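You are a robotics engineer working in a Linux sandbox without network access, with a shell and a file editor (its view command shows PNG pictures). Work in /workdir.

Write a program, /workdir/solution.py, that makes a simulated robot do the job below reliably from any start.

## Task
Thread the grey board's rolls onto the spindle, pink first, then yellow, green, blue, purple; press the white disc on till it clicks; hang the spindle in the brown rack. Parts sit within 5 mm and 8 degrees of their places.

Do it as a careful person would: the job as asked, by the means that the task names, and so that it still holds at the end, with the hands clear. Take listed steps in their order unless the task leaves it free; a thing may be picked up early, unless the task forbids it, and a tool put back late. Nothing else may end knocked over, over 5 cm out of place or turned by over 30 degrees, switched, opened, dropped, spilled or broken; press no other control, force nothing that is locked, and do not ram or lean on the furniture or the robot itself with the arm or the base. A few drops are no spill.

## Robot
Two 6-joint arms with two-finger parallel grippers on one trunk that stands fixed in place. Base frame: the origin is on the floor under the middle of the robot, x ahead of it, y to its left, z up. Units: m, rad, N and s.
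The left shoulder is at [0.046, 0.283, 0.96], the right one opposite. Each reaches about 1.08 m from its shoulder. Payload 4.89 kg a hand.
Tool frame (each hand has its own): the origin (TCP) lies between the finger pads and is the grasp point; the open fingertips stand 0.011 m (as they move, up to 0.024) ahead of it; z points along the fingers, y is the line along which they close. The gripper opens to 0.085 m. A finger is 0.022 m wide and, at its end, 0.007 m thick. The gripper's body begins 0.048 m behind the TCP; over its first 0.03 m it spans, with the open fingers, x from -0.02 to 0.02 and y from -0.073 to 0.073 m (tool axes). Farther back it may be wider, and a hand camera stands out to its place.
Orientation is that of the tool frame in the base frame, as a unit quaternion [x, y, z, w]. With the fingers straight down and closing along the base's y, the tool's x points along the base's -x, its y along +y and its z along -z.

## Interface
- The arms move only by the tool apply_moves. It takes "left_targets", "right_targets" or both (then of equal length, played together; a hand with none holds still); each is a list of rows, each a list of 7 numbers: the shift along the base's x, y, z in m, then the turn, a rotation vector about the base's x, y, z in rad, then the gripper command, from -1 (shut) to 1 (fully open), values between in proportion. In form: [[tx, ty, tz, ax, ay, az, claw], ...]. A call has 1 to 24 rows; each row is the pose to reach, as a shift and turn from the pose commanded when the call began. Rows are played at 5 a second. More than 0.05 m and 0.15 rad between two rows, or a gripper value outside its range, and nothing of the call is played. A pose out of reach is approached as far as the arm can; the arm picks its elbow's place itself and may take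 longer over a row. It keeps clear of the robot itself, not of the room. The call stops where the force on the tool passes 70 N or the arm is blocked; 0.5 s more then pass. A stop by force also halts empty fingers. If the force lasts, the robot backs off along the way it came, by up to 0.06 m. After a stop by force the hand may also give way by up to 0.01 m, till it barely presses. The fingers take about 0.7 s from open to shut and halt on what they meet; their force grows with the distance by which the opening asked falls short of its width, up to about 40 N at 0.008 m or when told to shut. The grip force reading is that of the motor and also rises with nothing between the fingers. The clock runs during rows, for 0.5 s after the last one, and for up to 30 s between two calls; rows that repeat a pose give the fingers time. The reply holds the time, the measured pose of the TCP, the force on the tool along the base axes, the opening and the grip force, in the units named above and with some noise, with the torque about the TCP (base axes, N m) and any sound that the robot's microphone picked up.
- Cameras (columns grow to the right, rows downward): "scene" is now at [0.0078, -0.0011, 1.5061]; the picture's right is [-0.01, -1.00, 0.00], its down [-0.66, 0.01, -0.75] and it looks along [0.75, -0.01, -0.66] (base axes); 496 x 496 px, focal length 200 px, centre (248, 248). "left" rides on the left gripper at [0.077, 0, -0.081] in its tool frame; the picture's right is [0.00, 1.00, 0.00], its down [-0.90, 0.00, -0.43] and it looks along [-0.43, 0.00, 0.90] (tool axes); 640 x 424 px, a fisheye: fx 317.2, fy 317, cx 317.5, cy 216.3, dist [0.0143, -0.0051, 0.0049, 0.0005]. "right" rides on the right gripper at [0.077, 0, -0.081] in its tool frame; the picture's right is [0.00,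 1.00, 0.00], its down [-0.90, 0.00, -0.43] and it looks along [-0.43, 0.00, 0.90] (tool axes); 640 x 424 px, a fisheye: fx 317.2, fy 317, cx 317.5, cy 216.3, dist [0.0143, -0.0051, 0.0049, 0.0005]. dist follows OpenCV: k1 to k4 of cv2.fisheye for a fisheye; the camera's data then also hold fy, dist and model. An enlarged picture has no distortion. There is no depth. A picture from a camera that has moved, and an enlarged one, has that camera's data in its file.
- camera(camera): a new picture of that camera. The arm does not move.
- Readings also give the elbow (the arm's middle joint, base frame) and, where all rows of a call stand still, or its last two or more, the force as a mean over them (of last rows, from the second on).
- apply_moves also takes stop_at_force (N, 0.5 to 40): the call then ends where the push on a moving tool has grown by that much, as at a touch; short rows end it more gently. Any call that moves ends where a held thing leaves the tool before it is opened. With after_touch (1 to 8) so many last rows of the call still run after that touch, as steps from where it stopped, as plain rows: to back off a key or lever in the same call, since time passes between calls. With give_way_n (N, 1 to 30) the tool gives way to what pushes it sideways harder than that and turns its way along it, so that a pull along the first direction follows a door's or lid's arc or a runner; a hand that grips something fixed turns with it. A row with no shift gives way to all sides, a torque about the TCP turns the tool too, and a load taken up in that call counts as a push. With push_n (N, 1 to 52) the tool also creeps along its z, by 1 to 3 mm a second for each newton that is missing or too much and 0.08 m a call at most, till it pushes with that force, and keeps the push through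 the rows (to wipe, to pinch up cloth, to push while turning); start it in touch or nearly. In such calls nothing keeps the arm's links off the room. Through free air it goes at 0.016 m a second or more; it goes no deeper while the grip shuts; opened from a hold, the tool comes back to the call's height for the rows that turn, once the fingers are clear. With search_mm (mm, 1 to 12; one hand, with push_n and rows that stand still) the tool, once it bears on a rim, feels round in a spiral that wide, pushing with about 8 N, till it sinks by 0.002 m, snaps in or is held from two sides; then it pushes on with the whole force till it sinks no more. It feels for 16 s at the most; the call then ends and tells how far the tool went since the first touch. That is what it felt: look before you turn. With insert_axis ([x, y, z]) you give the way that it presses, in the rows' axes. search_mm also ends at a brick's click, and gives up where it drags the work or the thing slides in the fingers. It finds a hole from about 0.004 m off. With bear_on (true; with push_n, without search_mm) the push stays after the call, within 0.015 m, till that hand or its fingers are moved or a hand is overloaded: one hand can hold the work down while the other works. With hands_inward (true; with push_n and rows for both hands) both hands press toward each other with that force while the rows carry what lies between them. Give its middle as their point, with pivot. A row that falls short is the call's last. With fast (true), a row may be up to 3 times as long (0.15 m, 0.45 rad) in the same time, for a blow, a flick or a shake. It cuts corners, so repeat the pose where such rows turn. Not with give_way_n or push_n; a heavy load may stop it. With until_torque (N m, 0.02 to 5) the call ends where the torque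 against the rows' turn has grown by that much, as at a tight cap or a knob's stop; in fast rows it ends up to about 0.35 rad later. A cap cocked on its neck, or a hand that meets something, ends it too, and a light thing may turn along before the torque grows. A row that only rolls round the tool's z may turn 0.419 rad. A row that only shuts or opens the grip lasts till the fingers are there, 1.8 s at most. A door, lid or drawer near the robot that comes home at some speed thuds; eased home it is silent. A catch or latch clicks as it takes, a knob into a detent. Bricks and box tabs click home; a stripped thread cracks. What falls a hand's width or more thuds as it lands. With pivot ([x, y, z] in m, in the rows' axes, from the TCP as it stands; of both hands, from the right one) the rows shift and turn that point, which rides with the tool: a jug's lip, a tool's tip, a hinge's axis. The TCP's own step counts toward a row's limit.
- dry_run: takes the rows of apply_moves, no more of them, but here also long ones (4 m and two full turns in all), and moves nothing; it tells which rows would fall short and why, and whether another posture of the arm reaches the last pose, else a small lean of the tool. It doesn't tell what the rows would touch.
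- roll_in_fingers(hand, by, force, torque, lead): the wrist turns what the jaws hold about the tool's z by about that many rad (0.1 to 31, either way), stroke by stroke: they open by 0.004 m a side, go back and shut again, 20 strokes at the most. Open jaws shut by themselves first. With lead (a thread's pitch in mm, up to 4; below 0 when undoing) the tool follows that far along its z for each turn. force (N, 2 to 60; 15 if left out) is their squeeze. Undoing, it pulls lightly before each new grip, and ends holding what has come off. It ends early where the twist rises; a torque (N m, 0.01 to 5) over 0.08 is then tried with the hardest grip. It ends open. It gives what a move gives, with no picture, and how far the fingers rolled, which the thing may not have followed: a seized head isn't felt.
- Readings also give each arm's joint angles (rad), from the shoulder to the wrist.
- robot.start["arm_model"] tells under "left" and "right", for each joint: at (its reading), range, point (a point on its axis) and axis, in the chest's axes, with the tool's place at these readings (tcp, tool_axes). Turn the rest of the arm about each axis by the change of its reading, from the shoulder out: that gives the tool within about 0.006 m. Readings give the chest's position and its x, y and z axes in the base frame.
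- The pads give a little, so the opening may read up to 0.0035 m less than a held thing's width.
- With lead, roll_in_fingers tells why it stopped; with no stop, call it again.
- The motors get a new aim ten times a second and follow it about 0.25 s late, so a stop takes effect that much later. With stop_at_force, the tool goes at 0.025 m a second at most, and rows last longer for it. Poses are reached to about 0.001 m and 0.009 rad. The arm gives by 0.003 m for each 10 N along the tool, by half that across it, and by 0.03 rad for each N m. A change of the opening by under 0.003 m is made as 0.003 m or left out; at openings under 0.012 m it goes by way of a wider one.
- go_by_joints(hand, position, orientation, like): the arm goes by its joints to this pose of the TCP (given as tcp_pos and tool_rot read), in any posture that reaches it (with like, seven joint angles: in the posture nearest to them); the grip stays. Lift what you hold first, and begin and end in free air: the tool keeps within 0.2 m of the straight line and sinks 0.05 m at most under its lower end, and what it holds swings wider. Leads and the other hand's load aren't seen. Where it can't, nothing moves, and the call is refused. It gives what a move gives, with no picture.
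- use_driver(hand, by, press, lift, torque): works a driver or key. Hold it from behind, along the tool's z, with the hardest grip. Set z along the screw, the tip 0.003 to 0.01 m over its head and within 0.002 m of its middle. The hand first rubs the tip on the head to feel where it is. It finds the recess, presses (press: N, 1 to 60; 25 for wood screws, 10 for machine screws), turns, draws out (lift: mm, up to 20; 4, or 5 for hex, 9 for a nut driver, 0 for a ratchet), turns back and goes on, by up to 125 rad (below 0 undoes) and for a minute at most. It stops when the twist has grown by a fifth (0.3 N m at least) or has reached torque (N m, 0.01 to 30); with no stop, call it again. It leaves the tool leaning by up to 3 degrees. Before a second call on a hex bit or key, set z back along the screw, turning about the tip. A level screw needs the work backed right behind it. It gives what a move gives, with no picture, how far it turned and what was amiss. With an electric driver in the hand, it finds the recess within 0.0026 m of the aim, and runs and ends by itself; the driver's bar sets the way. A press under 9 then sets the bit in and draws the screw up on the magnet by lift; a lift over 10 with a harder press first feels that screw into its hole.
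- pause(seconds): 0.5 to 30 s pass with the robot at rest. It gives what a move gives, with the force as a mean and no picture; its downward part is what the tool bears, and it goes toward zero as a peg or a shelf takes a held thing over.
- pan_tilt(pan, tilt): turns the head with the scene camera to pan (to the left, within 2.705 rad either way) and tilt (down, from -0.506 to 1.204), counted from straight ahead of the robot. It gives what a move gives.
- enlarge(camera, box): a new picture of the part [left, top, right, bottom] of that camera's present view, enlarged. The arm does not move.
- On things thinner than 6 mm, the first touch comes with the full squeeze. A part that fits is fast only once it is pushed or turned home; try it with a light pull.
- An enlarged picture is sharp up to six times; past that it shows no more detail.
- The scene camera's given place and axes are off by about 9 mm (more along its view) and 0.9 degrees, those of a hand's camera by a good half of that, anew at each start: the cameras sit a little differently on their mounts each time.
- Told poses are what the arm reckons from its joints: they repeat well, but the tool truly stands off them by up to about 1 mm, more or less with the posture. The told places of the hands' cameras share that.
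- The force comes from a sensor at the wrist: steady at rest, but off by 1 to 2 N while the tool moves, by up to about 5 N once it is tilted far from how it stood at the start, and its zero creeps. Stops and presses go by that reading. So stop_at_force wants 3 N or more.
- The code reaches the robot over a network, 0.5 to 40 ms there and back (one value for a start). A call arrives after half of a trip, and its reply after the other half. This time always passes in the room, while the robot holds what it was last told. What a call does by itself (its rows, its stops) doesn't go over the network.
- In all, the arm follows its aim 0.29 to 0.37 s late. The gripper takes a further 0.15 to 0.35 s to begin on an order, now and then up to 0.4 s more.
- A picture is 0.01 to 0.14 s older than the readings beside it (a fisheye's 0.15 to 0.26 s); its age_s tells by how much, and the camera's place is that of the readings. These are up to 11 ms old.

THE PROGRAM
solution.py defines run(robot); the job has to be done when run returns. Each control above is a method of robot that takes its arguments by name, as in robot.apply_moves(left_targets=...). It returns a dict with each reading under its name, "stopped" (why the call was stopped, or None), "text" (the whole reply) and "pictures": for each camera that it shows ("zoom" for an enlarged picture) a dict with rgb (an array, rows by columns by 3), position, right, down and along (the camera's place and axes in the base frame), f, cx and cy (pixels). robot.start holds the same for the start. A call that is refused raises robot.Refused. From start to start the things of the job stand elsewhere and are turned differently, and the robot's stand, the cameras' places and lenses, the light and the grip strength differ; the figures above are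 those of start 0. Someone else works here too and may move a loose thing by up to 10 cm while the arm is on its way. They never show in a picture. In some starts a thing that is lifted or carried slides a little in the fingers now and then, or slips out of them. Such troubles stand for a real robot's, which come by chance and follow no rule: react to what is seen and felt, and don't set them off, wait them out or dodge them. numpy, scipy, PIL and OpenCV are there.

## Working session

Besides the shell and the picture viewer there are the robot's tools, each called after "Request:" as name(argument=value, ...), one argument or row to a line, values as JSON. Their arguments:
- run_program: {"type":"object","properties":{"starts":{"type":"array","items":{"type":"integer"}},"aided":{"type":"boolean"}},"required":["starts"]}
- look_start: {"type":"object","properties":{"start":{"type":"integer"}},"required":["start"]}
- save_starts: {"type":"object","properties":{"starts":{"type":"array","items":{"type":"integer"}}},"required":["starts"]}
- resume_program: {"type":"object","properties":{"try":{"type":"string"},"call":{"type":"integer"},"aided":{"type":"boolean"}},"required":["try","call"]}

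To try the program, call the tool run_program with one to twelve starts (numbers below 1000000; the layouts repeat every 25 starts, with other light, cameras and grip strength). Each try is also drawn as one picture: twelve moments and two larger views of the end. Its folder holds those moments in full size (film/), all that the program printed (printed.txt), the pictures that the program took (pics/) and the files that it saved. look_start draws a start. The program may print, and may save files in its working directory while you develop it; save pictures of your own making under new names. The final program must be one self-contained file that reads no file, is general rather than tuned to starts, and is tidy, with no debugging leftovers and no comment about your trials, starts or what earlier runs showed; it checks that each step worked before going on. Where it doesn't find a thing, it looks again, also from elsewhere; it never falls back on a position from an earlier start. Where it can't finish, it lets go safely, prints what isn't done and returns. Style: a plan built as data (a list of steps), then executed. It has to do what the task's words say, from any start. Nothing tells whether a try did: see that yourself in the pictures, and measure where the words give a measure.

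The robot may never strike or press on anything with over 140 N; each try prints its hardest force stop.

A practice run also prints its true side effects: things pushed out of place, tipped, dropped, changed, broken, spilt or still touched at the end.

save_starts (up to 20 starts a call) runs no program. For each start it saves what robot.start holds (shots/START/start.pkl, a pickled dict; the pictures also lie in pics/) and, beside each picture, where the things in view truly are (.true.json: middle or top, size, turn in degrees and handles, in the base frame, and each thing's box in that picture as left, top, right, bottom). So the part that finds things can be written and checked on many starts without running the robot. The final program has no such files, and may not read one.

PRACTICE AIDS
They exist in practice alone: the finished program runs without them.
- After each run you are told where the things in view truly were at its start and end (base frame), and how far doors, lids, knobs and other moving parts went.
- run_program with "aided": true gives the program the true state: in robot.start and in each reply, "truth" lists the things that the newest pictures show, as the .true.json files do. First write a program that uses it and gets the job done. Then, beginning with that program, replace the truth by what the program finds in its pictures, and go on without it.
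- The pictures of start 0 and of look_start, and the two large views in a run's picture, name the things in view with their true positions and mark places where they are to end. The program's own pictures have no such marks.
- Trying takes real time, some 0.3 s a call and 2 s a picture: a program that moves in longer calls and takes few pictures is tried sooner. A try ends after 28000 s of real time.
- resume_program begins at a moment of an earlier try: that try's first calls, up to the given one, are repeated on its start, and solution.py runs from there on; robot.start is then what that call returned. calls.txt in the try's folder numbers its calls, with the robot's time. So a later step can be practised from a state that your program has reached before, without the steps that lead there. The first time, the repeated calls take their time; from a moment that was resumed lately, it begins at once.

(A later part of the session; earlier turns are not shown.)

View /tmp/m.jpg

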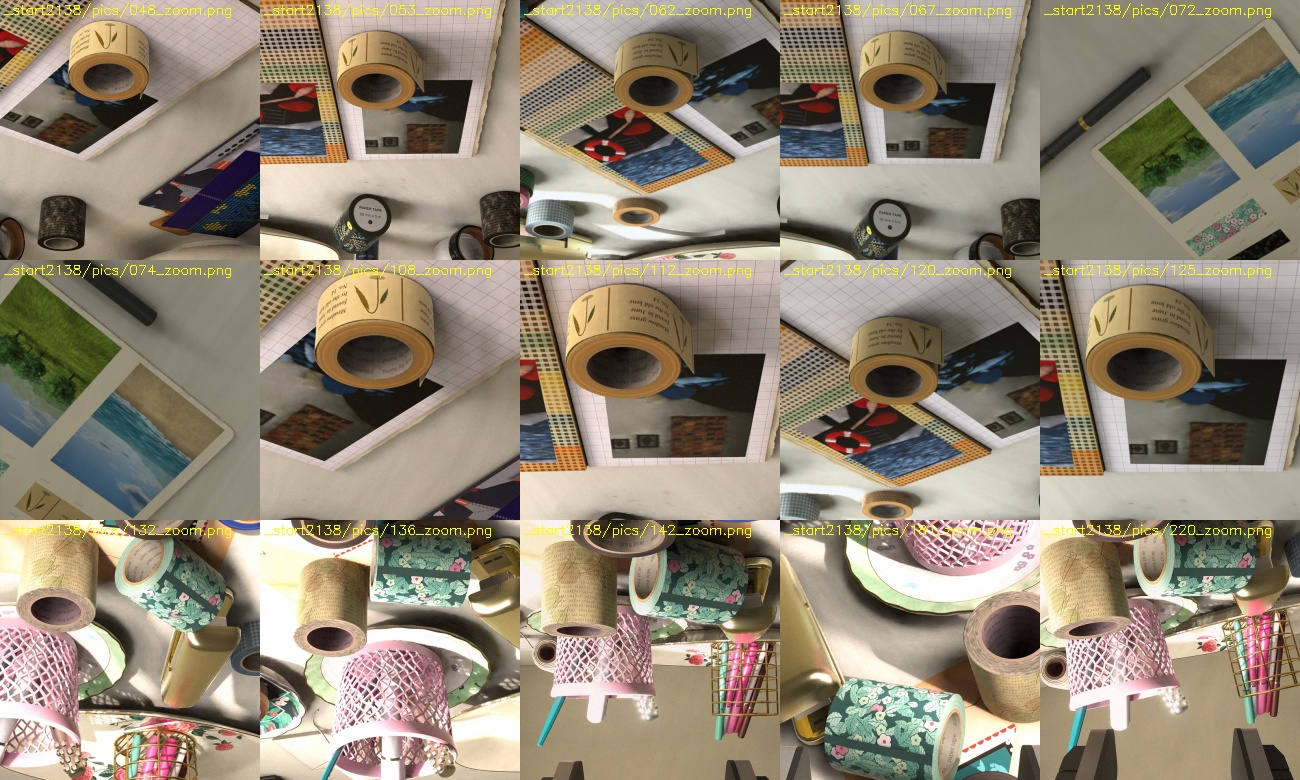

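```bash
cd /workdir; ls; wc -l src/* solution.py; cat src/35_find.py
```

```text
dev
final_v1.py
final_v2.py
pics
runs
shots
solution.py
src
src_v1
src_v2
src_v3
src_v4
src_v5
src_v6
src_v7
start0
tab.py
    14 src/00_head.py
   185 src/10_geometry.py
    44 src/20_shapes.py
   212 src/30_vision.py
   363 src/35_find.py
   118 src/40_arm.py
   109 src/50_hand.py
   289 src/60_plan.py
   325 src/70_job.py
    37 src/80_run.py
    97 src/90_debug.py
  1696 solution.py
  3489 total
# ---------------------------------------------------------------- calibrating the hand cameras

FREE = np.array([10 * MM] * 3 + [0.3] * 3)
LEVEL = np.array([10 * MM] * 3 + [1e-4, 1e-4, 0.3])
STEADY = np.array([10 * MM, 10 * MM, 0.8 * MM, 1e-4, 1e-4, 0.3])
RESTING = np.array([10 * MM, 10 * MM, 0.1 * MM, 0.003, 0.003, 0.3])
SETTLING = np.array([MM] * 3 + [0.03] * 3)
CAMERA_SLACK = np.array([4 * MM, 4 * MM, 7 * MM, 0.006, 0.006, 0.006, 0.003])


def calibrate_on_pads(views):
    """Finds the shift of one hand's camera that puts its own finger pads where they show."""
    for spread, step, blur in ((12 * MM, 1.5 * MM, 0.8 * MM), (1.5 * MM, 0.5 * MM, 0.3 * MM)):
        shifts = grid_points([-spread] * 3, [spread] * 3, step).reshape(-1, 3) * [1, 1, 1.8]
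        votes = sum(Outline(view.pads, view).votes(view.pads.pose, -shifts @ view.told[:3, :3].T, blur)
                    for view in views)
        views[0].correction[:3] += shifts[votes.argmax()]


def calibrate(views, things, reaches):
    """Fits the things' poses and the cameras' corrections to all the views at once."""
    cameras = list({id(view.correction): view.correction for view in views}.values())
    poses = 6 * len(things)
    slack = np.concatenate([LEVEL if thing.axis[2] > 0.99999 else FREE for thing in things]
                           + [CAMERA_SLACK] * len(cameras))
    outlines = [(i, outline) for i, thing in enumerate(things)
                for outline in outlines_of(thing, views, things[:i] + things[i + 1:])]
    outlines += [(None, outline) for view in views for outline in outlines_of(view.pads, [view])]
    for reach in reaches:
        normal = np.diag(1 / slack ** 2)
        pull = -normal @ np.concatenate([np.zeros(poses), *cameras])
        for i, outline in outlines:
            view = outline.view
            match = outline.match(view.pads.pose, 0.6 * MM) if i is None else outline.match(things[i].pose, reach * MM)
            rows = np.zeros((len(match.points), len(slack)))
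            if i is not None:
                rows[:, 6 * i:6 * i + 6] = match.pose_rows(things[i].place)
            first = poses + 7 * [camera is view.correction for camera in cameras].index(True)
            rows[:, first:first + 6] = -match.pose_rows(view.eye) @ np.kron(np.eye(2), view.told[:3, :3])
            rows[:, first + 6] = match.zoom
            more_normal, more_pull = match.equations(rows)
            normal, pull = normal + more_normal, pull + more_pull
        step = np.linalg.solve(normal, pull)
        for thing, part in zip(things, step[:poses].reshape(-1, 6)):
            thing.pose = nudged(thing.pose, part)
        for correction, part in zip(cameras, step[poses:].reshape(-1, 7)):
            correction += part


# ---------------------------------------------------------------- finding things

LIKELY = 0.24          # the support from edges that makes a fit worth a closer look
SURE = 0.33            # that shows a thing to be where it is expected
PLAIN = 0.42           # that leaves no doubt what it is
PERFECT = 0.56         # or how it lies
DESK_HEIGHT = 0.75     # where the search for the board starts; the fit measures it


def gathered(views, images, points):
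    """The mean, over the views that see each point, of their images there."""
    total, count = np.zeros(points.shape[:-1], np.float32), np.full(points.shape[:-1], 0.3, np.float32)
    for view, image in zip(views, images):
        pixels = view.project(points)
        seen = view.sees(pixels)
        total += seen * sample(image, pixels)
        count += seen
    return total / count


def find_board(views):
    """The grey oblong, darker than the desk and bluer than the floor."""
    step, height = 4 * MM, DESK_HEIGHT + BOARD_THICKNESS
    grid = grid_points((0.35, -0.8, height), (1.35, 0.8, height), step)[:, :, 0]
    paleness = [view.tones(1)[0] @ np.float32([1, 0, 2.5]) for view in views]
    plan = gathered(views, [np.clip(image - np.median(image), -0.5, 0.5) for image in paleness], grid)
    offsets = grid_points((-0.34, -0.34, 0), (0.34, 0.34, 0), step)[:, :, 0]
    best, board = 0.2, None
    for yaw in np.radians(np.arange(-90, 90, 3)):
        x, y, _ = (offsets @ turn(UP * yaw)).transpose(2, 0, 1)
        sides = [(way * x - 0.114, np.abs(y) < 0.27) for way in (-1, 1)]
        sides += [(way * y - 0.286, np.abs(x) < 0.1) for way in (-1, 1)]
        kernels = [np.sign(beyond) * (np.abs(beyond) < 0.03) * beside for beyond, beside in sides]
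        steps = [cv2.filter2D(plan, -1, np.float32(2 * kernel / np.abs(kernel).sum())) for kernel in kernels]
        response = np.min(steps, axis=0) + np.mean(steps, axis=0)
        peak = np.unravel_index(response.argmax(), response.shape)
        if response[peak] > best:
            best, board = response[peak], Thing("board", SHAPES["board"], frame(grid[peak], turn(UP * yaw)))
    return board


def ground_height(board, points):
    """The height of the board or of the desk under the points."""
    beyond = np.any(np.abs(to_local(board.pose, points)[..., :2]) > board.bounds[1, :2], axis=-1)
    return board.place[2] - BOARD_THICKNESS * beyond


def settled(thing, board):
    """An upright thing as it would rest there: level, or leaning over the board's edge."""
    foot = grid_points(thing.bounds[0] * [1, 1, 0], thing.bounds[1] * [1, 1, 0], MM).reshape(-1, 3)
    foot = foot[thing.at(np.eye(4)).distance(foot) < 0.1 * MM]
    middle, half = thing.middle, thing.bounds[1, 2] / 2
    level = turn_between(thing.axis, UP) @ thing.pose[:3, :3]
    pose = frame(middle, level)
    for _ in range(3):
        spots = to_world(pose, foot)
        heights = ground_height(board, spots)
        normal, height = UP, heights.max()
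        if np.ptp(heights) > 0:
            hull = ConvexHull(np.column_stack([(spots - middle)[:, :2], heights]), qhull_options="QJ")
            facets = hull.equations[hull.equations[:, 2] > 0.5]
            under = facets[np.argmax(facets[:, 3] / facets[:, 2])]
            normal, height = under[:3], -under[3] / under[2]
        middle[2] = height + half / normal[2]
        pose = frame(middle - half * normal, turn_between(UP, normal) @ level)
    return thing.at(pose)


def trued(thing, board, sight=UP):
    """A thing seen to lie about as the ground would bear it, laid just so by a shift along the line of sight."""
    axis = settled(thing, board).axis
    axis = axis * np.sign(axis @ thing.axis)
    if axis @ thing.axis > 0.992:
        thing = thing.turned(rotvec_of(turn_between(thing.axis, axis)))
    points = thing.edges(thing.middle + UP, MM)[0]
    gap = np.min(points[:, 2] - ground_height(board, points))
    if abs(gap) > 3 * MM or sight[2] < 0.4 or thing.name == "spindle" and abs(thing.axis[2]) > 0.9:
        return thing
    return thing.at(shifted(thing.pose, -gap * sight / sight[2]))


def stencils(thing):
    """For each tint of a thing: points about its middle, weighted + where it shows and - beside that.

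    A colourless thing is known by the dark of its hole.
    """
    spots = np.random.default_rng(0).uniform(thing.bounds[0] - 7 * MM, thing.bounds[1] + 7 * MM, (40000, 3))
    radius, top = np.hypot(spots[:, 0], spots[:, 1]), np.abs(spots[:, 2] - thing.bounds[1, 2]) < 1.5 * MM
    masks = {}
    for tint in dict.fromkeys(solid.tint for solid in thing.solids if solid.tint):
        gap = np.min([solid.distance(spots) for solid in thing.solids if solid.tint == tint], axis=0)
        masks[tint] = gap < 0, (gap > 2 * MM) & (gap < 7 * MM) & (spots[:, 2] > 0)
    if not masks:
        masks["hole"] = top & (radius < 4 * MM), top & (radius > 8 * MM) & (radius < 17 * MM)
    found = {}
    for tint, (inside, beside) in masks.items():
        inside, beside = spots[inside][:150], spots[beside][:200]
        weights = [1 / len(inside)] * len(inside) + [-1 / len(beside)] * len(beside)
        found[tint] = np.vstack([inside, beside]) - thing.bounds.mean(axis=0), np.array(weights)
    return found


def seeds(views, images, patterns, grid, count):
    """The places in a stack of level grids where a thing's tints look most like it, the likeliest first."""
    step, response = grid[1, 0, 0, 0] - grid[0, 0, 0, 0], 0
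    for tint, (points, weights) in patterns.items():
        spun = np.vstack([points @ turn(UP * angle) for angle in np.arange(0, 6.28, 0.2)])
        bins = (np.arange(-30, 32) - 0.5) * step
        kernel = np.histogram2d(spun[:, 0], spun[:, 1], bins, weights=np.resize(weights, len(spun)))[0]
        response += np.atleast_3d(cv2.filter2D(gathered(views, images[tint], grid), -1, np.float32(kernel)))
    peaks = (response == ndimage.maximum_filter(response, round(0.05 / step))) & (response > 0.35 * response.max())
    return grid[peaks][np.argsort(-response[peaks])[:count]]


def match_tints(thing, views, images, patterns, spot, rests):
    """For each rest (its axes, the height of the middle, its play): the pose near a spot that the tints fit best."""
    random, step, size = np.random.default_rng(0), 2.5 * MM, np.ptp(thing.bounds, axis=0).max()
    wide = 0.8 * size + 0.01
    low, high = spot - (wide, wide, wide - min(rest[1] for rest in rests)), spot + (wide, wide, size + 0.01)
    volumes = {tint: gathered(views, images[tint], grid_points(low, high, step)) for tint in patterns}
    for axes, height, play in rests:
        scatter = np.array([0.2 * size, 0.2 * size, min(play * 0.04, 0.2 * size), play, play, 3])
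        places, turns = spot + [height * UP], Rotation.from_matrix([axes])
        for count in (3000,) + (400,) * 9:
            noise, parents = random.normal(size=(count, 6)) * scatter, random.integers(len(places), size=count)
            places = places[parents] + noise[:, :3]
            turns = Rotation.from_rotvec(noise[:, 3:] * UP) * turns[parents]
            turns = Rotation.from_rotvec(noise[:, 3:] * (1 - UP)) * turns
            scores = 0
            for tint, (points, weights) in patterns.items():
                spots = (points @ turns.as_matrix().transpose(0, 2, 1) + places[:, None] - low) / step
                scores += ndimage.map_coordinates(volumes[tint], spots.transpose(2, 0, 1), order=1) @ weights
            keep = np.argsort(-scores)[:20]
            places, turns, score = places[keep], turns[keep], scores[keep[0]] / len(patterns)
            scatter = 0.78 * np.minimum(scatter, [0.07 * size] * 3 + [0.25] * 3)
        rough = thing.at(frame(places[0], turns[0].as_matrix()) @ frame(-thing.bounds.mean(axis=0)))
        if score > 0.1:
            yield from (rough.turned(yaw * UP) for yaw in ((0,) if thing.is_round else (0, 0.2, -0.2, 0.4, -0.4)))


def guesses(thing, board):
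    """The poses from which to fit a thing whose tints matched, each with its slack."""
    if thing.axis[2] < 0.7:
        return [(thing, FREE), (thing.flipped(), FREE)]
    found = []
    for shift in (0, 5 * MM, -5 * MM, 12 * MM, -12 * MM):
        resting = settled(thing.at(shifted(thing.pose, shift * (1 - UP))), board)
        if all(angle_between(resting.axis, other.axis) > 0.1 or abs(resting.place[2] - other.place[2]) > 4 * MM
               for other, _ in found):
            found.append((resting, RESTING))
    return found


def fit_edges(thing, views, others, slack, spreads, settling=0):
    """The thing moved onto its edges from up to the first of the spreads away, and their support."""
    outlines = outlines_of(thing, views, others)
    if not outlines:
        return thing, 0.0
    for spread in spreads:
        shifts = grid_points([-spread] * 3, [spread] * 3, spread / 5).reshape(-1, 3)
        shifts = shifts[np.abs(shifts[:, 2]) < 2 * slack[2]]
        votes = sum(outline.votes(thing.pose, shifts, spread / 7) for outline in outlines)
        thing = thing.at(shifted(thing.pose, shifts[votes.argmax()]))
    thing = refine(thing, outlines, slack, (3, 2.5, 2, 2, 1.5))
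    outlines = outlines_of(thing, views, others)
    thing = refine(thing, outlines, np.maximum(slack, settling), (1.5, 1, 1, 0.7, 0.5, 0.5, 0.3, 0.3))
    return thing, support(thing, outlines)


def tipped(thing):
    """Other ways in which a thing at rest may lean."""
    turns = [(0.3, 0, 0), (-0.3, 0, 0), (0, 0.3, 0), (0, -0.3, 0)]
    if 0.6 < abs(thing.axis[2]) < 0.95:
        turns.insert(0, rotvec_of(turn_between(thing.axis, np.sign(thing.axis[2]) * UP)))
    return [thing.turned(rotvec) for rotvec in turns]


def tumbled(thing):
    """The ways in which a thing may lie after a fall, where little more than its place is known."""
    if thing.name not in RINGS:
        return tipped(thing) + [thing.flipped()] * (thing.name == "spindle")
    upright = thing.at(frame(thing.middle - thing.bounds.mean(axis=0)))
    return [upright.turned(turn(UP * bearing) @ (tilt, 0, 0))
            for tilt, count in ((0, 1), (0.4, 6), (0.8, 10), (1.2, 12), (np.pi / 2, 13))
            for bearing in np.arange(count) * 2 * np.pi / count]


def best_fit(thing, views, others, alternatives=(), spread=10 * MM):
    """The thing fitted near where it was, and its support. Given alternatives, its lean is in doubt too."""
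    settling = SETTLING if alternatives else 0
    best, held = max((fit_edges(thing, views, others, STEADY, [near], settling) for near in (2 * MM, 5 * MM)),
                     key=lambda fit: fit[1])
    for start in [thing, *alternatives] if alternatives else []:
        other, more = fit_edges(start, views, others, FREE, [5 * MM if start is thing else spread])
        if more > 1.06 * held:
            best, held = other, more
        if held > PERFECT:
            break
    return best, held


def candidates(thing, views, board, others, margin, hunch):
    """Fits of a thing on the ground up to margin beyond the board, then on top of things, then at the hunch.

    Each comes with its support, and with the support that would leave no doubt of it.
    """
    patterns = stencils(thing)
    images = {tint: [view.likeness(tint) for view in views] for tint in patterns}
    reach = np.abs(board.pose[:3, :3]) @ (board.bounds[1] + (margin, margin, 0))
    grid = grid_points(board.place - reach, board.place + reach, 2.5 * MM)[:, :, :1]
    lift = min(thing.bounds[1, 2], 14 * MM) * UP
    grid[..., 2] = ndimage.uniform_filter(ground_height(board, grid), 15)
    rests = [(np.eye(3), thing.bounds[1, 2] / 2, 0.04), (turn((np.pi / 2, 0, 0)), thing.bounds[1, 0], 0.1)]
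    fixture = thing.name in ("socket", "rack")
    spreads = (20 * MM, 7 * MM) if thing.name in ("rack", "spindle") else (10 * MM,)
    spots = seeds(views, images, patterns, grid + lift, 10)
    for spot in spots[np.argsort(board.distance(spots) // 0.04, kind="stable")]:
        if all(other.distance(spot[None])[0] > 0 for other in others):
            for rough in match_tints(thing, views, images, patterns, spot - lift, rests[:1] if fixture else rests):
                fits = [fit_edges(guess, views, others, slack, spreads, SETTLING)
                        for guess, slack in guesses(rough, board)]
                yield *max(fits, key=lambda fit: fit[1]), PLAIN
    for spot in [] if fixture else seeds(views, images, patterns, grid + lift + np.outer(range(10), 0.012 * UP), 4):
        for rough in match_tints(thing, views, images, patterns, spot, [(np.eye(3), 0, 1.2)]):
            yield *best_fit(rough, views, others, tumbled(rough)), PERFECT
    if hunch:
        yield *best_fit(hunch, views, others, tipped(hunch)), PERFECT


def search(thing, views, board, others, margin, hunch=None):
    """The likeliest fits of a thing, each with whether it is beyond doubt."""
    found = []
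    for fit, held, enough in candidates(thing, views, board, others, margin, hunch):
        if held > LIKELY and is_possible(fit, board, others) and has_colour(fit, views, others):
            if held > enough:
                return [(fit, True)]
            found.append((fit, held))
    found = [fit for fit, _ in sorted(found, key=lambda pair: -pair[1])]
    return [(fit, False) for i, fit in enumerate(found)
            if all(np.linalg.norm(fit.middle - better.middle) > 0.015 for better in found[:i])][:3]


def is_possible(thing, board, others):
    """Whether a thing could be there: sunk neither into the ground nor into another thing."""
    points = thing.edges(thing.middle + UP, 2 * MM)[0]
    ground = Thing("ground", SHAPES["ground"], board.pose)
    return all(other.distance(points, 0).min() > -4.5 * MM for other in (ground, *others))


def has_colour(thing, views, others):
    """Whether the views show a roll's own colour where it is. Other things are known by their shape alone."""
    if thing.name not in COLOURS:
        return True
    points, weights = stencils(thing)[thing.name]
    points = thing.middle + points[weights > 0] @ thing.pose[:3, :3].T
    shares = [np.zeros((1, len(COLOURS)))]
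    for view in views:
        pixels = view.project(points[view.unblocked(points, others)])
        if (seen := view.sees(pixels)).any():
            shares.append(np.column_stack([sample(view.likeness(tint), pixels[seen]) for tint in COLOURS]))
    shares = np.vstack(shares).mean(axis=0)
    return shares.max() > 0.04 and COLOURS[shares.argmax()] == thing.name


def slipped_by_colours(spindle, view):
    """The loaded spindle where its rolls' colours show best, after a slide and a swing between the pads."""
    closing, pivot = view.tool[:3, 1], view.tool[:3, 3]
    facing = unit(np.cross(closing, spindle.axis))
    facing *= np.sign(facing @ (view.eye - spindle.place))
    across = np.linspace(-0.95, 0.95, 11)[:, None, None]
    band = ROLL_RADIUS * (across * closing + np.sqrt(1 - across ** 2) * facing) + spindle.place
    band = (band + np.linspace(0.1, 0.9, 5)[:, None] * ROLL_WIDTH * spindle.axis).reshape(-1, 3)
    rolls = [(band + roll.bounds[0, 2] * spindle.axis, view.likeness(roll.tint))
             for roll in spindle.solids if roll.loose]
    slides = grid_points((-0.016, 0, -0.046), (0.016, 0, 0.046), 2 * MM).reshape(-1, 3)
    slides = slides @ np.array([facing, closing, spindle.axis])
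    best, found = -np.inf, spindle
    for angle in np.arange(-0.8, 0.81, 0.05):
        swung, scores = frame(pivot, turn(angle * closing)) @ frame(-pivot), 0
        for points, image in rolls:
            rays = to_world(swung, points + slides[:, None]) - view.eye
            pixels = view.project(view.eye + rays)
            areas = np.maximum(-rays @ swung[:3, :3] @ facing, 0) / np.linalg.norm(rays, axis=-1) ** 3
            scores += np.sum(areas * view.sees(pixels) * (sample(image, pixels) - 0.4), axis=1)
        if scores.max() > best:
            best, found = scores.max(), spindle.at(swung @ shifted(spindle.pose, slides[scores.argmax()]))
    return found


def slipped(load, view, others):
    """For each swing of a load between the pads, the slide that its edges fit best; the likeliest first."""
    outline, found = Outline(load, view, others), []
    slides = grid_points((-0.027, 0, -0.027), (0.027, 0, 0.027), 1.5 * MM).reshape(-1, 3) @ view.tool[:3, :3].T
    for angle in np.linspace(-0.5, 0.5, 21):
        swung = load.turned(angle * view.tool[:3, 1])
        votes = outline.votes(swung.pose, slides, 0.8 * MM)
        found.append((votes.max(), swung.at(shifted(swung.pose, slides[votes.argmax()]))))
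    return [thing for _, thing in sorted(found, key=lambda pair: -pair[0])]


def track(thing, views, others, alternatives=(), enough=SURE, spread=10 * MM):
    """The thing fitted near where it was; None if it is gone."""
    fit, held = best_fit(thing, views, others, alternatives, spread)
    return fit if held > enough and has_colour(fit, views, others) else None


def track_load(load, view, others):
    """A thing in the fingers, which may have moved between the pads; None if it does not show."""
    if len(load.solids) == 1:
        return track(load, [view], others, slipped(load, view, others), spread=2 * MM)
    load = slipped_by_colours(load, view)
    return track(load, [view], others, [load.turned(angle * view.tool[:3, 1]) for angle in (-0.12, 0.12)])
```

```bash
cd /workdir; cat src/70_job.py; cat src/80_run.py
```

```text
# ---------------------------------------------------------------- the job's skills

SURVEY = [  # from the board's middle: ahead and outward; the hand's heading outward, its lean; the distance
    (0.00, 0.00, -25, 5, 0.38), (-0.03, 0.19, 0, 5, 0.36), (0.00, 0.21, 70, -5, 0.31),
    (0.02, 0.17, 0, -20, 0.35), (0.13, 0.06, -15, 15, 0.34), (0.00, 0.10, -80, 0, 0.32),
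]
WIDER_SURVEY = [
    (-0.12, 0.08, 0, -15, 0.32), (-0.08, 0.33, 30, 0, 0.34), (0.12, 0.33, 30, 10, 0.34), (0.22, 0.12, 0, 25, 0.34),
]
CLOSE_UPS = [(0, 0, -40, 0, 0.3), (0, 0, 40, -10, 0.3)]
SPOTS_AHEAD = [(0.75, 0.12), (0.75, 0.4), (0.95, 0.2), (0.55, 0.2)]   # where each hand looks for the board
NUDGES = np.array([(0, 0, 0)] * 4 + [(1.5, 0, 0), (-1.5, 0, 0), (0, 1.5, 0), (0, -1.5, 0)]) * MM
TOUCH, HARDEST_PRESS = 5, 45   # N


class Job:
    """What is known about the things, and the skills that move them."""

    def __init__(self, robot):
        self.hands = [Hand(robot, "left"), Hand(robot, "right")]
        self.board = None
        self.shapes = {name: SHAPES[name] for name in ("rack", "spindle", *RINGS, "socket")}
        self.things = {}     # those that are at rest in a known place, by name
        self.meant = {}      # those that were picked up, each at the place where it was to go

    def others(self, *names):
        return [thing for thing in self.things.values() if thing.name not in names]

    def space(self):
        return Space(self.board, self.things.values())

    # ---- moving about

    def travel(self, hand, goal):
        for leg in self.space().route(hand, goal):
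            hand.follow(leg)

    def park(self, hand):
        goal = frame((0.47, 0.48 * hand.side, 1.05), tool_axes(0, 0))
        if np.linalg.norm((goal - hand.aim)[:3, 3]) > 0.01:
            self.travel(hand, goal)

    def make_way(self, hand):
        self.park(self.hands[hand is self.hands[0]])

    def pictures_from(self, target, viewpoints, subject=None):
        """Pictures round a target from each viewpoint by the right hand, then mirrored by the left."""
        views = []
        for hand, (ahead, outward, heading, lean, distance) in itertools.product(self.hands[::-1], viewpoints):
            aim = target + (ahead, outward * hand.side, 0)
            pose = viewpoint(self.space(), hand, aim, heading * hand.side, lean, distance)
            if pose is not None:
                self.make_way(hand)
                self.travel(hand, pose)
                views.append(hand.look_at(subject, 0.02) if subject else hand.look(self.board))
        return views

    # ---- looking

    def find_board(self):
        """Looks down on the desk from one spot after another; till it is found, a stand-in keeps the hands high."""
        self.board = Thing("board", SHAPES["board"], frame((0.8, 0, DESK_HEIGHT + BOARD_THICKNESS)))
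        views = []
        for ahead, outward in SPOTS_AHEAD:
            views += self.pictures_from(DESK_HEIGHT * UP, [(ahead, outward, 0, -5, 0.4)])
            if board := find_board(views):
                self.board = board
                return
        raise Trouble("the grey board is not to be seen")

    def take_stock(self, forget=()):
        """Looks over the whole board with both hands and finds every thing; those named in forget, from scratch."""
        for hand in self.hands:
            if hand.asked < FULL_OPENING:
                self.park(hand)
                hand.grip(FULL_OPENING)
        views = self.pictures_from(self.board.place, SURVEY)
        for hand in self.hands:
            calibrate_on_pads([view for view in views if view.correction is hand.correction][:4])
        before = self.board.pose
        self.board = find_board(views) or self.board
        calibrate(views, [self.board], (8, 8, 6, 6, 4, 4, 3, 3, 2, 2, 1.5, 1, 1))
        found = {thing.name: track(thing, views, self.others(thing.name), tipped(thing))
                 for thing in self.others(*forget)}
        if "socket" in found and not found["socket"]:   # hidden, but it is fixed to the board
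            found["socket"] = self.things["socket"].at(self.board.pose @ inverse(before) @ self.things["socket"].pose)
        self.things = {name: thing for name, thing in found.items() if thing}
        if self.seek(views, 0.06) and self.seek(views, 0.15):
            views += self.pictures_from(self.board.place, WIDER_SURVEY)
            if self.seek(views, 0.15) and (missing := self.seek(views, 0.3)):
                raise Trouble(f"not to be seen: {', '.join(missing)}")
        calibrate(views, [self.board, *self.things.values()], (2, 1.5, 1.5, 1, 1, 1))
        self.things = {name: trued(thing, self.board) for name, thing in self.things.items()}

    def seek(self, views, margin):
        """Searches for the things whose places are not known; returns the names of those still missing."""
        for name in [name for name in self.shapes if name not in self.things]:
            others = self.others()
            thing = Thing(name, self.shapes[name], np.eye(4))
            for fit, certain in search(thing, views, self.board, others, margin, self.meant.get(name)):
                if not certain:
                    close_ups = self.pictures_from(fit.middle, CLOSE_UPS, fit)
                    fit = track(fit, close_ups, others, tumbled(fit), PLAIN if name in RINGS else SURE)
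                if fit and is_possible(fit, self.board, others):
                    self.things[name] = fit
                    break
        return [name for name in self.shapes if name not in self.things]

    def check(self, hand, name, seated=True):
        """Takes a close look at a thing that is at rest, and notes where it is."""
        thing, others = self.things[name], self.others(name)
        if hand.load:
            others.append(hand.load.at(hand.pose @ hand.load.pose))
        view = hand.look_at(thing)
        found = track(thing, [view], others, [] if seated else tipped(thing))
        if found is None:
            raise Trouble(f"the {name} is not where it was")
        sight = unit(view.eye - found.middle)
        if not seated:
            found = trued(found, self.board, sight)
        elif sight[2] < 0.4:   # a look from the side tells little of the distance
            found = found.at(shifted(found.pose, (thing.middle - found.middle) @ sight * sight))
        self.things[name] = found
        return found

    def check_load(self, hand):
        """Sees how the load lies in the fingers; returns whether that is about as it was thought to."""
        before = hand.load
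        load = before.at(hand.pose @ before.pose)
        view = hand.look_at(load, 0.25 * np.ptp(load.bounds, axis=0).max())
        load = track_load(load, view, self.others())
        if load is None:
            raise Trouble(f"the {before.name} does not show in the fingers")
        hand.load = load.at(inverse(view.tool) @ load.pose)
        return np.linalg.norm(hand.load.middle - before.middle) < 7 * MM and hand.load.axis @ before.axis > 0.99

    # ---- picking up and putting down

    def come_to(self, name, hand, grip, pose):
        """Brings the hand before a thing and looks at it; returns the tool's pose for the grip."""
        back = frame(-grip.standoff * UP)
        self.make_way(hand)
        hand.grip(grip.width + 2 * grip.gap)
        self.travel(hand, self.things[name].pose @ pose @ back)
        thing = self.check(hand, name, seated=self.socket_seat().holds(self.things[name]))
        if grasp_room(self.space(), hand.side, thing, grip, shifted(thing.pose @ pose, 2.5 * MM * UP), -1) < 0:
            raise Trouble(f"the {name} lies otherwise than it seemed")
        hand.move(thing.pose @ pose @ back)
        return thing.pose @ pose

    def pick_up(self, name, hand, grip, pose):
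        grasp = self.come_to(name, hand, grip, pose)
        before = hand.aim
        if hand.feel(grasp, TOUCH + 1) > 1.5 * MM:
            hand.move(before)
            raise Trouble(f"the fingers met something on their way to the {name}")
        hand.grip(grip.width - 8 * MM)
        if abs(hand.opening - grip.width) > 4 * MM:
            hand.grip(grip.width + 2 * grip.gap)
            hand.move(before)
            raise Trouble(f"the fingers did not close on the {name}")
        thing = self.things.pop(name)
        hand.load = thing.at(inverse(hand.pose) @ thing.pose)
        hand.move(shifted(hand.aim, 0.025 * UP))
        return hand

    def shift(self, name, grips, seat):
        """Lays a thing down afresh, where one of the grips can take it to its seat."""
        thing, rest = self.things[name], self.space().without(name)
        lowered = shifted(self.board.pose, -(HOVER + MM) * UP)
        places = (pose for pose in resting_places(rest, thing, (0, np.pi) if name in RINGS else (0,))
                  if self.choose(thing.at(lowered @ pose), grips, seat))
        halt = self.halt(itertools.islice(places, 8))
        if name == "spindle":
            grips = BARE_SHIFTING_GRIPS if len(thing.solids) == 1 else LOADED_SHIFTING_GRIPS
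        choice = self.choose(thing, grips, halt)
        if choice is None:
            raise Trouble(f"neither hand can take the {name} as it lies")
        hand = self.pick_up(name, *choice)
        self.check_load(hand)
        self.lay_down(hand, halt)
        self.check(hand, name, seated=False)

    def halt(self, places):
        return Seat(self.board, list(places), 0.04, 0.04)

    def choose(self, thing, grips, seat):
        return choose_grasp(Space(self.board, [thing, *self.others(thing.name)]), self.hands, thing, grips, seat)

    def seating(self, hand, seat):
        _, seating = best_seating(self.space(), hand.side, hand.load, hand.opening, seat, 0)
        if seating is None:
            raise Trouble(f"the {hand.load.name} cannot be set down as it is held")
        return seating

    def lay_down(self, hand, halt):
        home = self.board.pose @ self.seating(hand, halt) @ inverse(hand.load.pose)
        self.travel(hand, shifted(home, halt.entry * UP))
        self.lower(hand)

    def lower(self, hand):
        """Lowers the load till it rests on something, and lets go."""
        hand.feel(shifted(hand.aim, (self.board.place - hand.aim[:3, 3]) * UP), TOUCH)
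        self.let_go(hand, hand.pose @ hand.load.pose, UP)

    def insert(self, hand, seat):
        """Lines the load up with its seat by sight, lowers it in by feel and lets go."""
        for nudge in NUDGES:
            seating = self.seating(hand, seat)
            mouth = shifted(seat.host.pose @ seating @ inverse(hand.load.pose), seat.entry * seat.host.axis)
            self.travel(hand, viewing_pose(self.space(), hand, mouth, seat.host))
            if not self.check_load(hand):
                continue
            seat.host = self.check(hand, seat.host.name)
            home, axis = seat.host.pose @ frame(nudge) @ seating @ inverse(hand.load.pose), seat.host.axis
            hand.move(shifted(home, seat.entry * axis))
            if hand.feel(shifted(home, -1.5 * MM * axis), TOUCH) < seat.leeway + 1.5 * MM:
                return self.let_go(hand, seat.host.pose @ seating, axis)
            hand.move(shifted(home, seat.entry * axis))
        raise Trouble(f"the {hand.load.name} does not go home on the {seat.host.name}")

    def let_go(self, hand, resting, direction):
        thing, hand.load = hand.load.at(resting), None
        self.things[thing.name] = thing
        hand.grip(hand.opening + 2 * RELEASE_GAP + MM)
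        hand.move(way_out(self.space(), hand, direction))

    def put(self, name, grips, seat):
        """Gets a thing into its seat, unless it is there, and sees that it is."""
        if seat.holds(self.things[name]):
            return
        choice = self.choose(self.things[name], grips, seat)
        if choice is None:
            self.shift(name, grips, seat)
            choice = self.choose(self.things[name], grips, seat)
        if choice is None:
            raise Trouble(f"neither hand can take the {name} to the {seat.host.name}")
        self.meant[name] = self.things[name].at(seat.host.pose @ seat.poses[0])
        hand = self.pick_up(name, *choice)
        self.insert(hand, seat)
        if not seat.holds(self.check(hand, name)):
            raise Trouble(f"the {name} does not sit right on the {seat.host.name}")

    def mount(self, name, solid):
        """From here on the thing counts as a part of the spindle."""
        del self.shapes[name], self.things[name]
        self.reshape_spindle([*self.shapes["spindle"], solid])

    def reshape_spindle(self, solids):
        self.shapes["spindle"] = solids
        self.things["spindle"] = Thing("spindle", solids, self.things["spindle"].pose)

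    def turn_disc_over(self):
        """Takes the disc off again and lets it tip over onto the board. Its faces look alike, but only one clicks."""
        self.reshape_spindle(self.shapes["spindle"][:-1])
        self.shapes["disc"] = SHAPES["disc"]
        disc = Thing("disc", SHAPES["disc"], self.things["spindle"].pose @ frame(DISC_SEAT * UP))
        halt = self.halt(resting_places(self.space(), disc, (2.15, 2.0)))
        self.things["disc"] = disc
        choice = self.choose(disc, TURNING_GRIPS, halt)
        if choice is None:
            raise Trouble("neither hand can turn the disc over")
        self.lay_down(self.pick_up("disc", *choice), halt)
        del self.things["disc"]

    def put_loads_down(self):
        for hand in self.hands:
            if hand.load:
                with contextlib.suppress(Trouble):
                    slopes = (0, np.pi, 0.35, -0.35, 0.7, -0.7)
                    self.lay_down(hand, self.halt(resting_places(self.space(), hand.load, slopes)))
            if hand.load:
                self.lower(hand)

    # ---- the steps

    def socket_seat(self):
        return Seat(self.things["socket"], [frame((SOCKET_HEIGHT - PIN_LENGTH) * UP)], PIN_LENGTH + 5 * MM, 3.5 * MM)

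    def stand_spindle(self):
        self.put("spindle", BARE_GRIPS, self.socket_seat())

    def thread(self, colour):
        lift = FLANGE_TOP + COLOURS.index(colour) * ROLL_WIDTH
        seat = ring_seat(self.things["spindle"], self.things[colour], lift, DISC_SEAT - 8 * MM - lift)
        self.put(colour, ROLL_GRIPS, seat)
        self.mount(colour, roll_shape(colour, lift / MM))

    def set_disc_on(self):
        for hand in self.hands:
            hand.sounds.clear()
        self.put("disc", DISC_GRIPS, ring_seat(self.things["spindle"], self.things["disc"], DISC_SEAT, 8 * MM))
        self.mount("disc", disc_shape(DISC_SEAT / MM))

    def clicked(self):
        return any("snap" in sound or "click" in sound for hand in self.hands for sound in hand.sounds)

    def press_disc(self):
        if "disc" in self.shapes:
            self.set_disc_on()
        choice = self.choose(self.things["spindle"], PRESSING_GRIPS, None)
        if choice is None:
            raise Trouble("neither hand can press on the disc")
        hand = choice[0]
        over = self.come_to("spindle", *choice)
        hand.move(over)
        if not 0 < hand.feel(shifted(over, -9 * MM * UP), TOUCH) < 8 * MM:
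            raise Trouble("the fingertips do not find the disc where it should be")
        hand.press(-UP, HARDEST_PRESS, self.clicked)
        hand.move(way_out(self.space(), hand, UP))
        if not self.clicked():
            self.turn_disc_over()
            raise Trouble("the disc did not click, and has been turned over")

    def hang_spindle(self):
        middle = (PIN_LENGTH + DISC_SEAT + DISC_WIDTH) / 2
        poses = [frame((-way * middle, 0, HANG_HEIGHT), turn((0, way * np.pi / 2, 0))) for way in (1, -1)]
        self.put("spindle", LOADED_GRIPS, Seat(self.things["rack"], poses, 0.046, 5 * MM))

    def clear_hands(self):
        self.put_loads_down()
        for hand in self.hands:
            self.park(hand)


# ---------------------------------------------------------------- the plan

PLAN = [  # what is done, the skill that does it, and whether a new look round comes before another attempt
    ("find the grey board", Job.find_board, False),
    ("find the things", Job.take_stock, False),
    ("stand the spindle in the board's socket", Job.stand_spindle, True),
    *[(f"thread the {colour} roll", functools.partial(Job.thread, colour=colour), True) for colour in COLOURS],
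    ("set the white disc on", Job.set_disc_on, True),
    ("press the disc till it clicks", Job.press_disc, True),
    ("hang the spindle in the rack", Job.hang_spindle, True),
    ("take the hands away", Job.clear_hands, False),
]
ATTEMPTS = 6


def carry_out(job, what, skill, look_again):
    """Returns whether the step was done."""
    for attempt in range(ATTEMPTS):
        try:
            if attempt and look_again:
                job.put_loads_down()
                job.take_stock(forget=() if attempt % 2 else RINGS)
            skill(job)
            return True
        except Exception as trouble:   # a refused call or a fit that breaks down is met like any other Trouble
            print(f"{what}: {trouble}")
    return False


def run(robot):
    job = Job(robot)
    for done, step in enumerate(PLAN):
        if not carry_out(job, *step):
            carry_out(job, *PLAN[-1])
            print("not done:", "; ".join(what for what, *_ in PLAN[done:-1] or PLAN[-1:]))
            return
    print("done")
```

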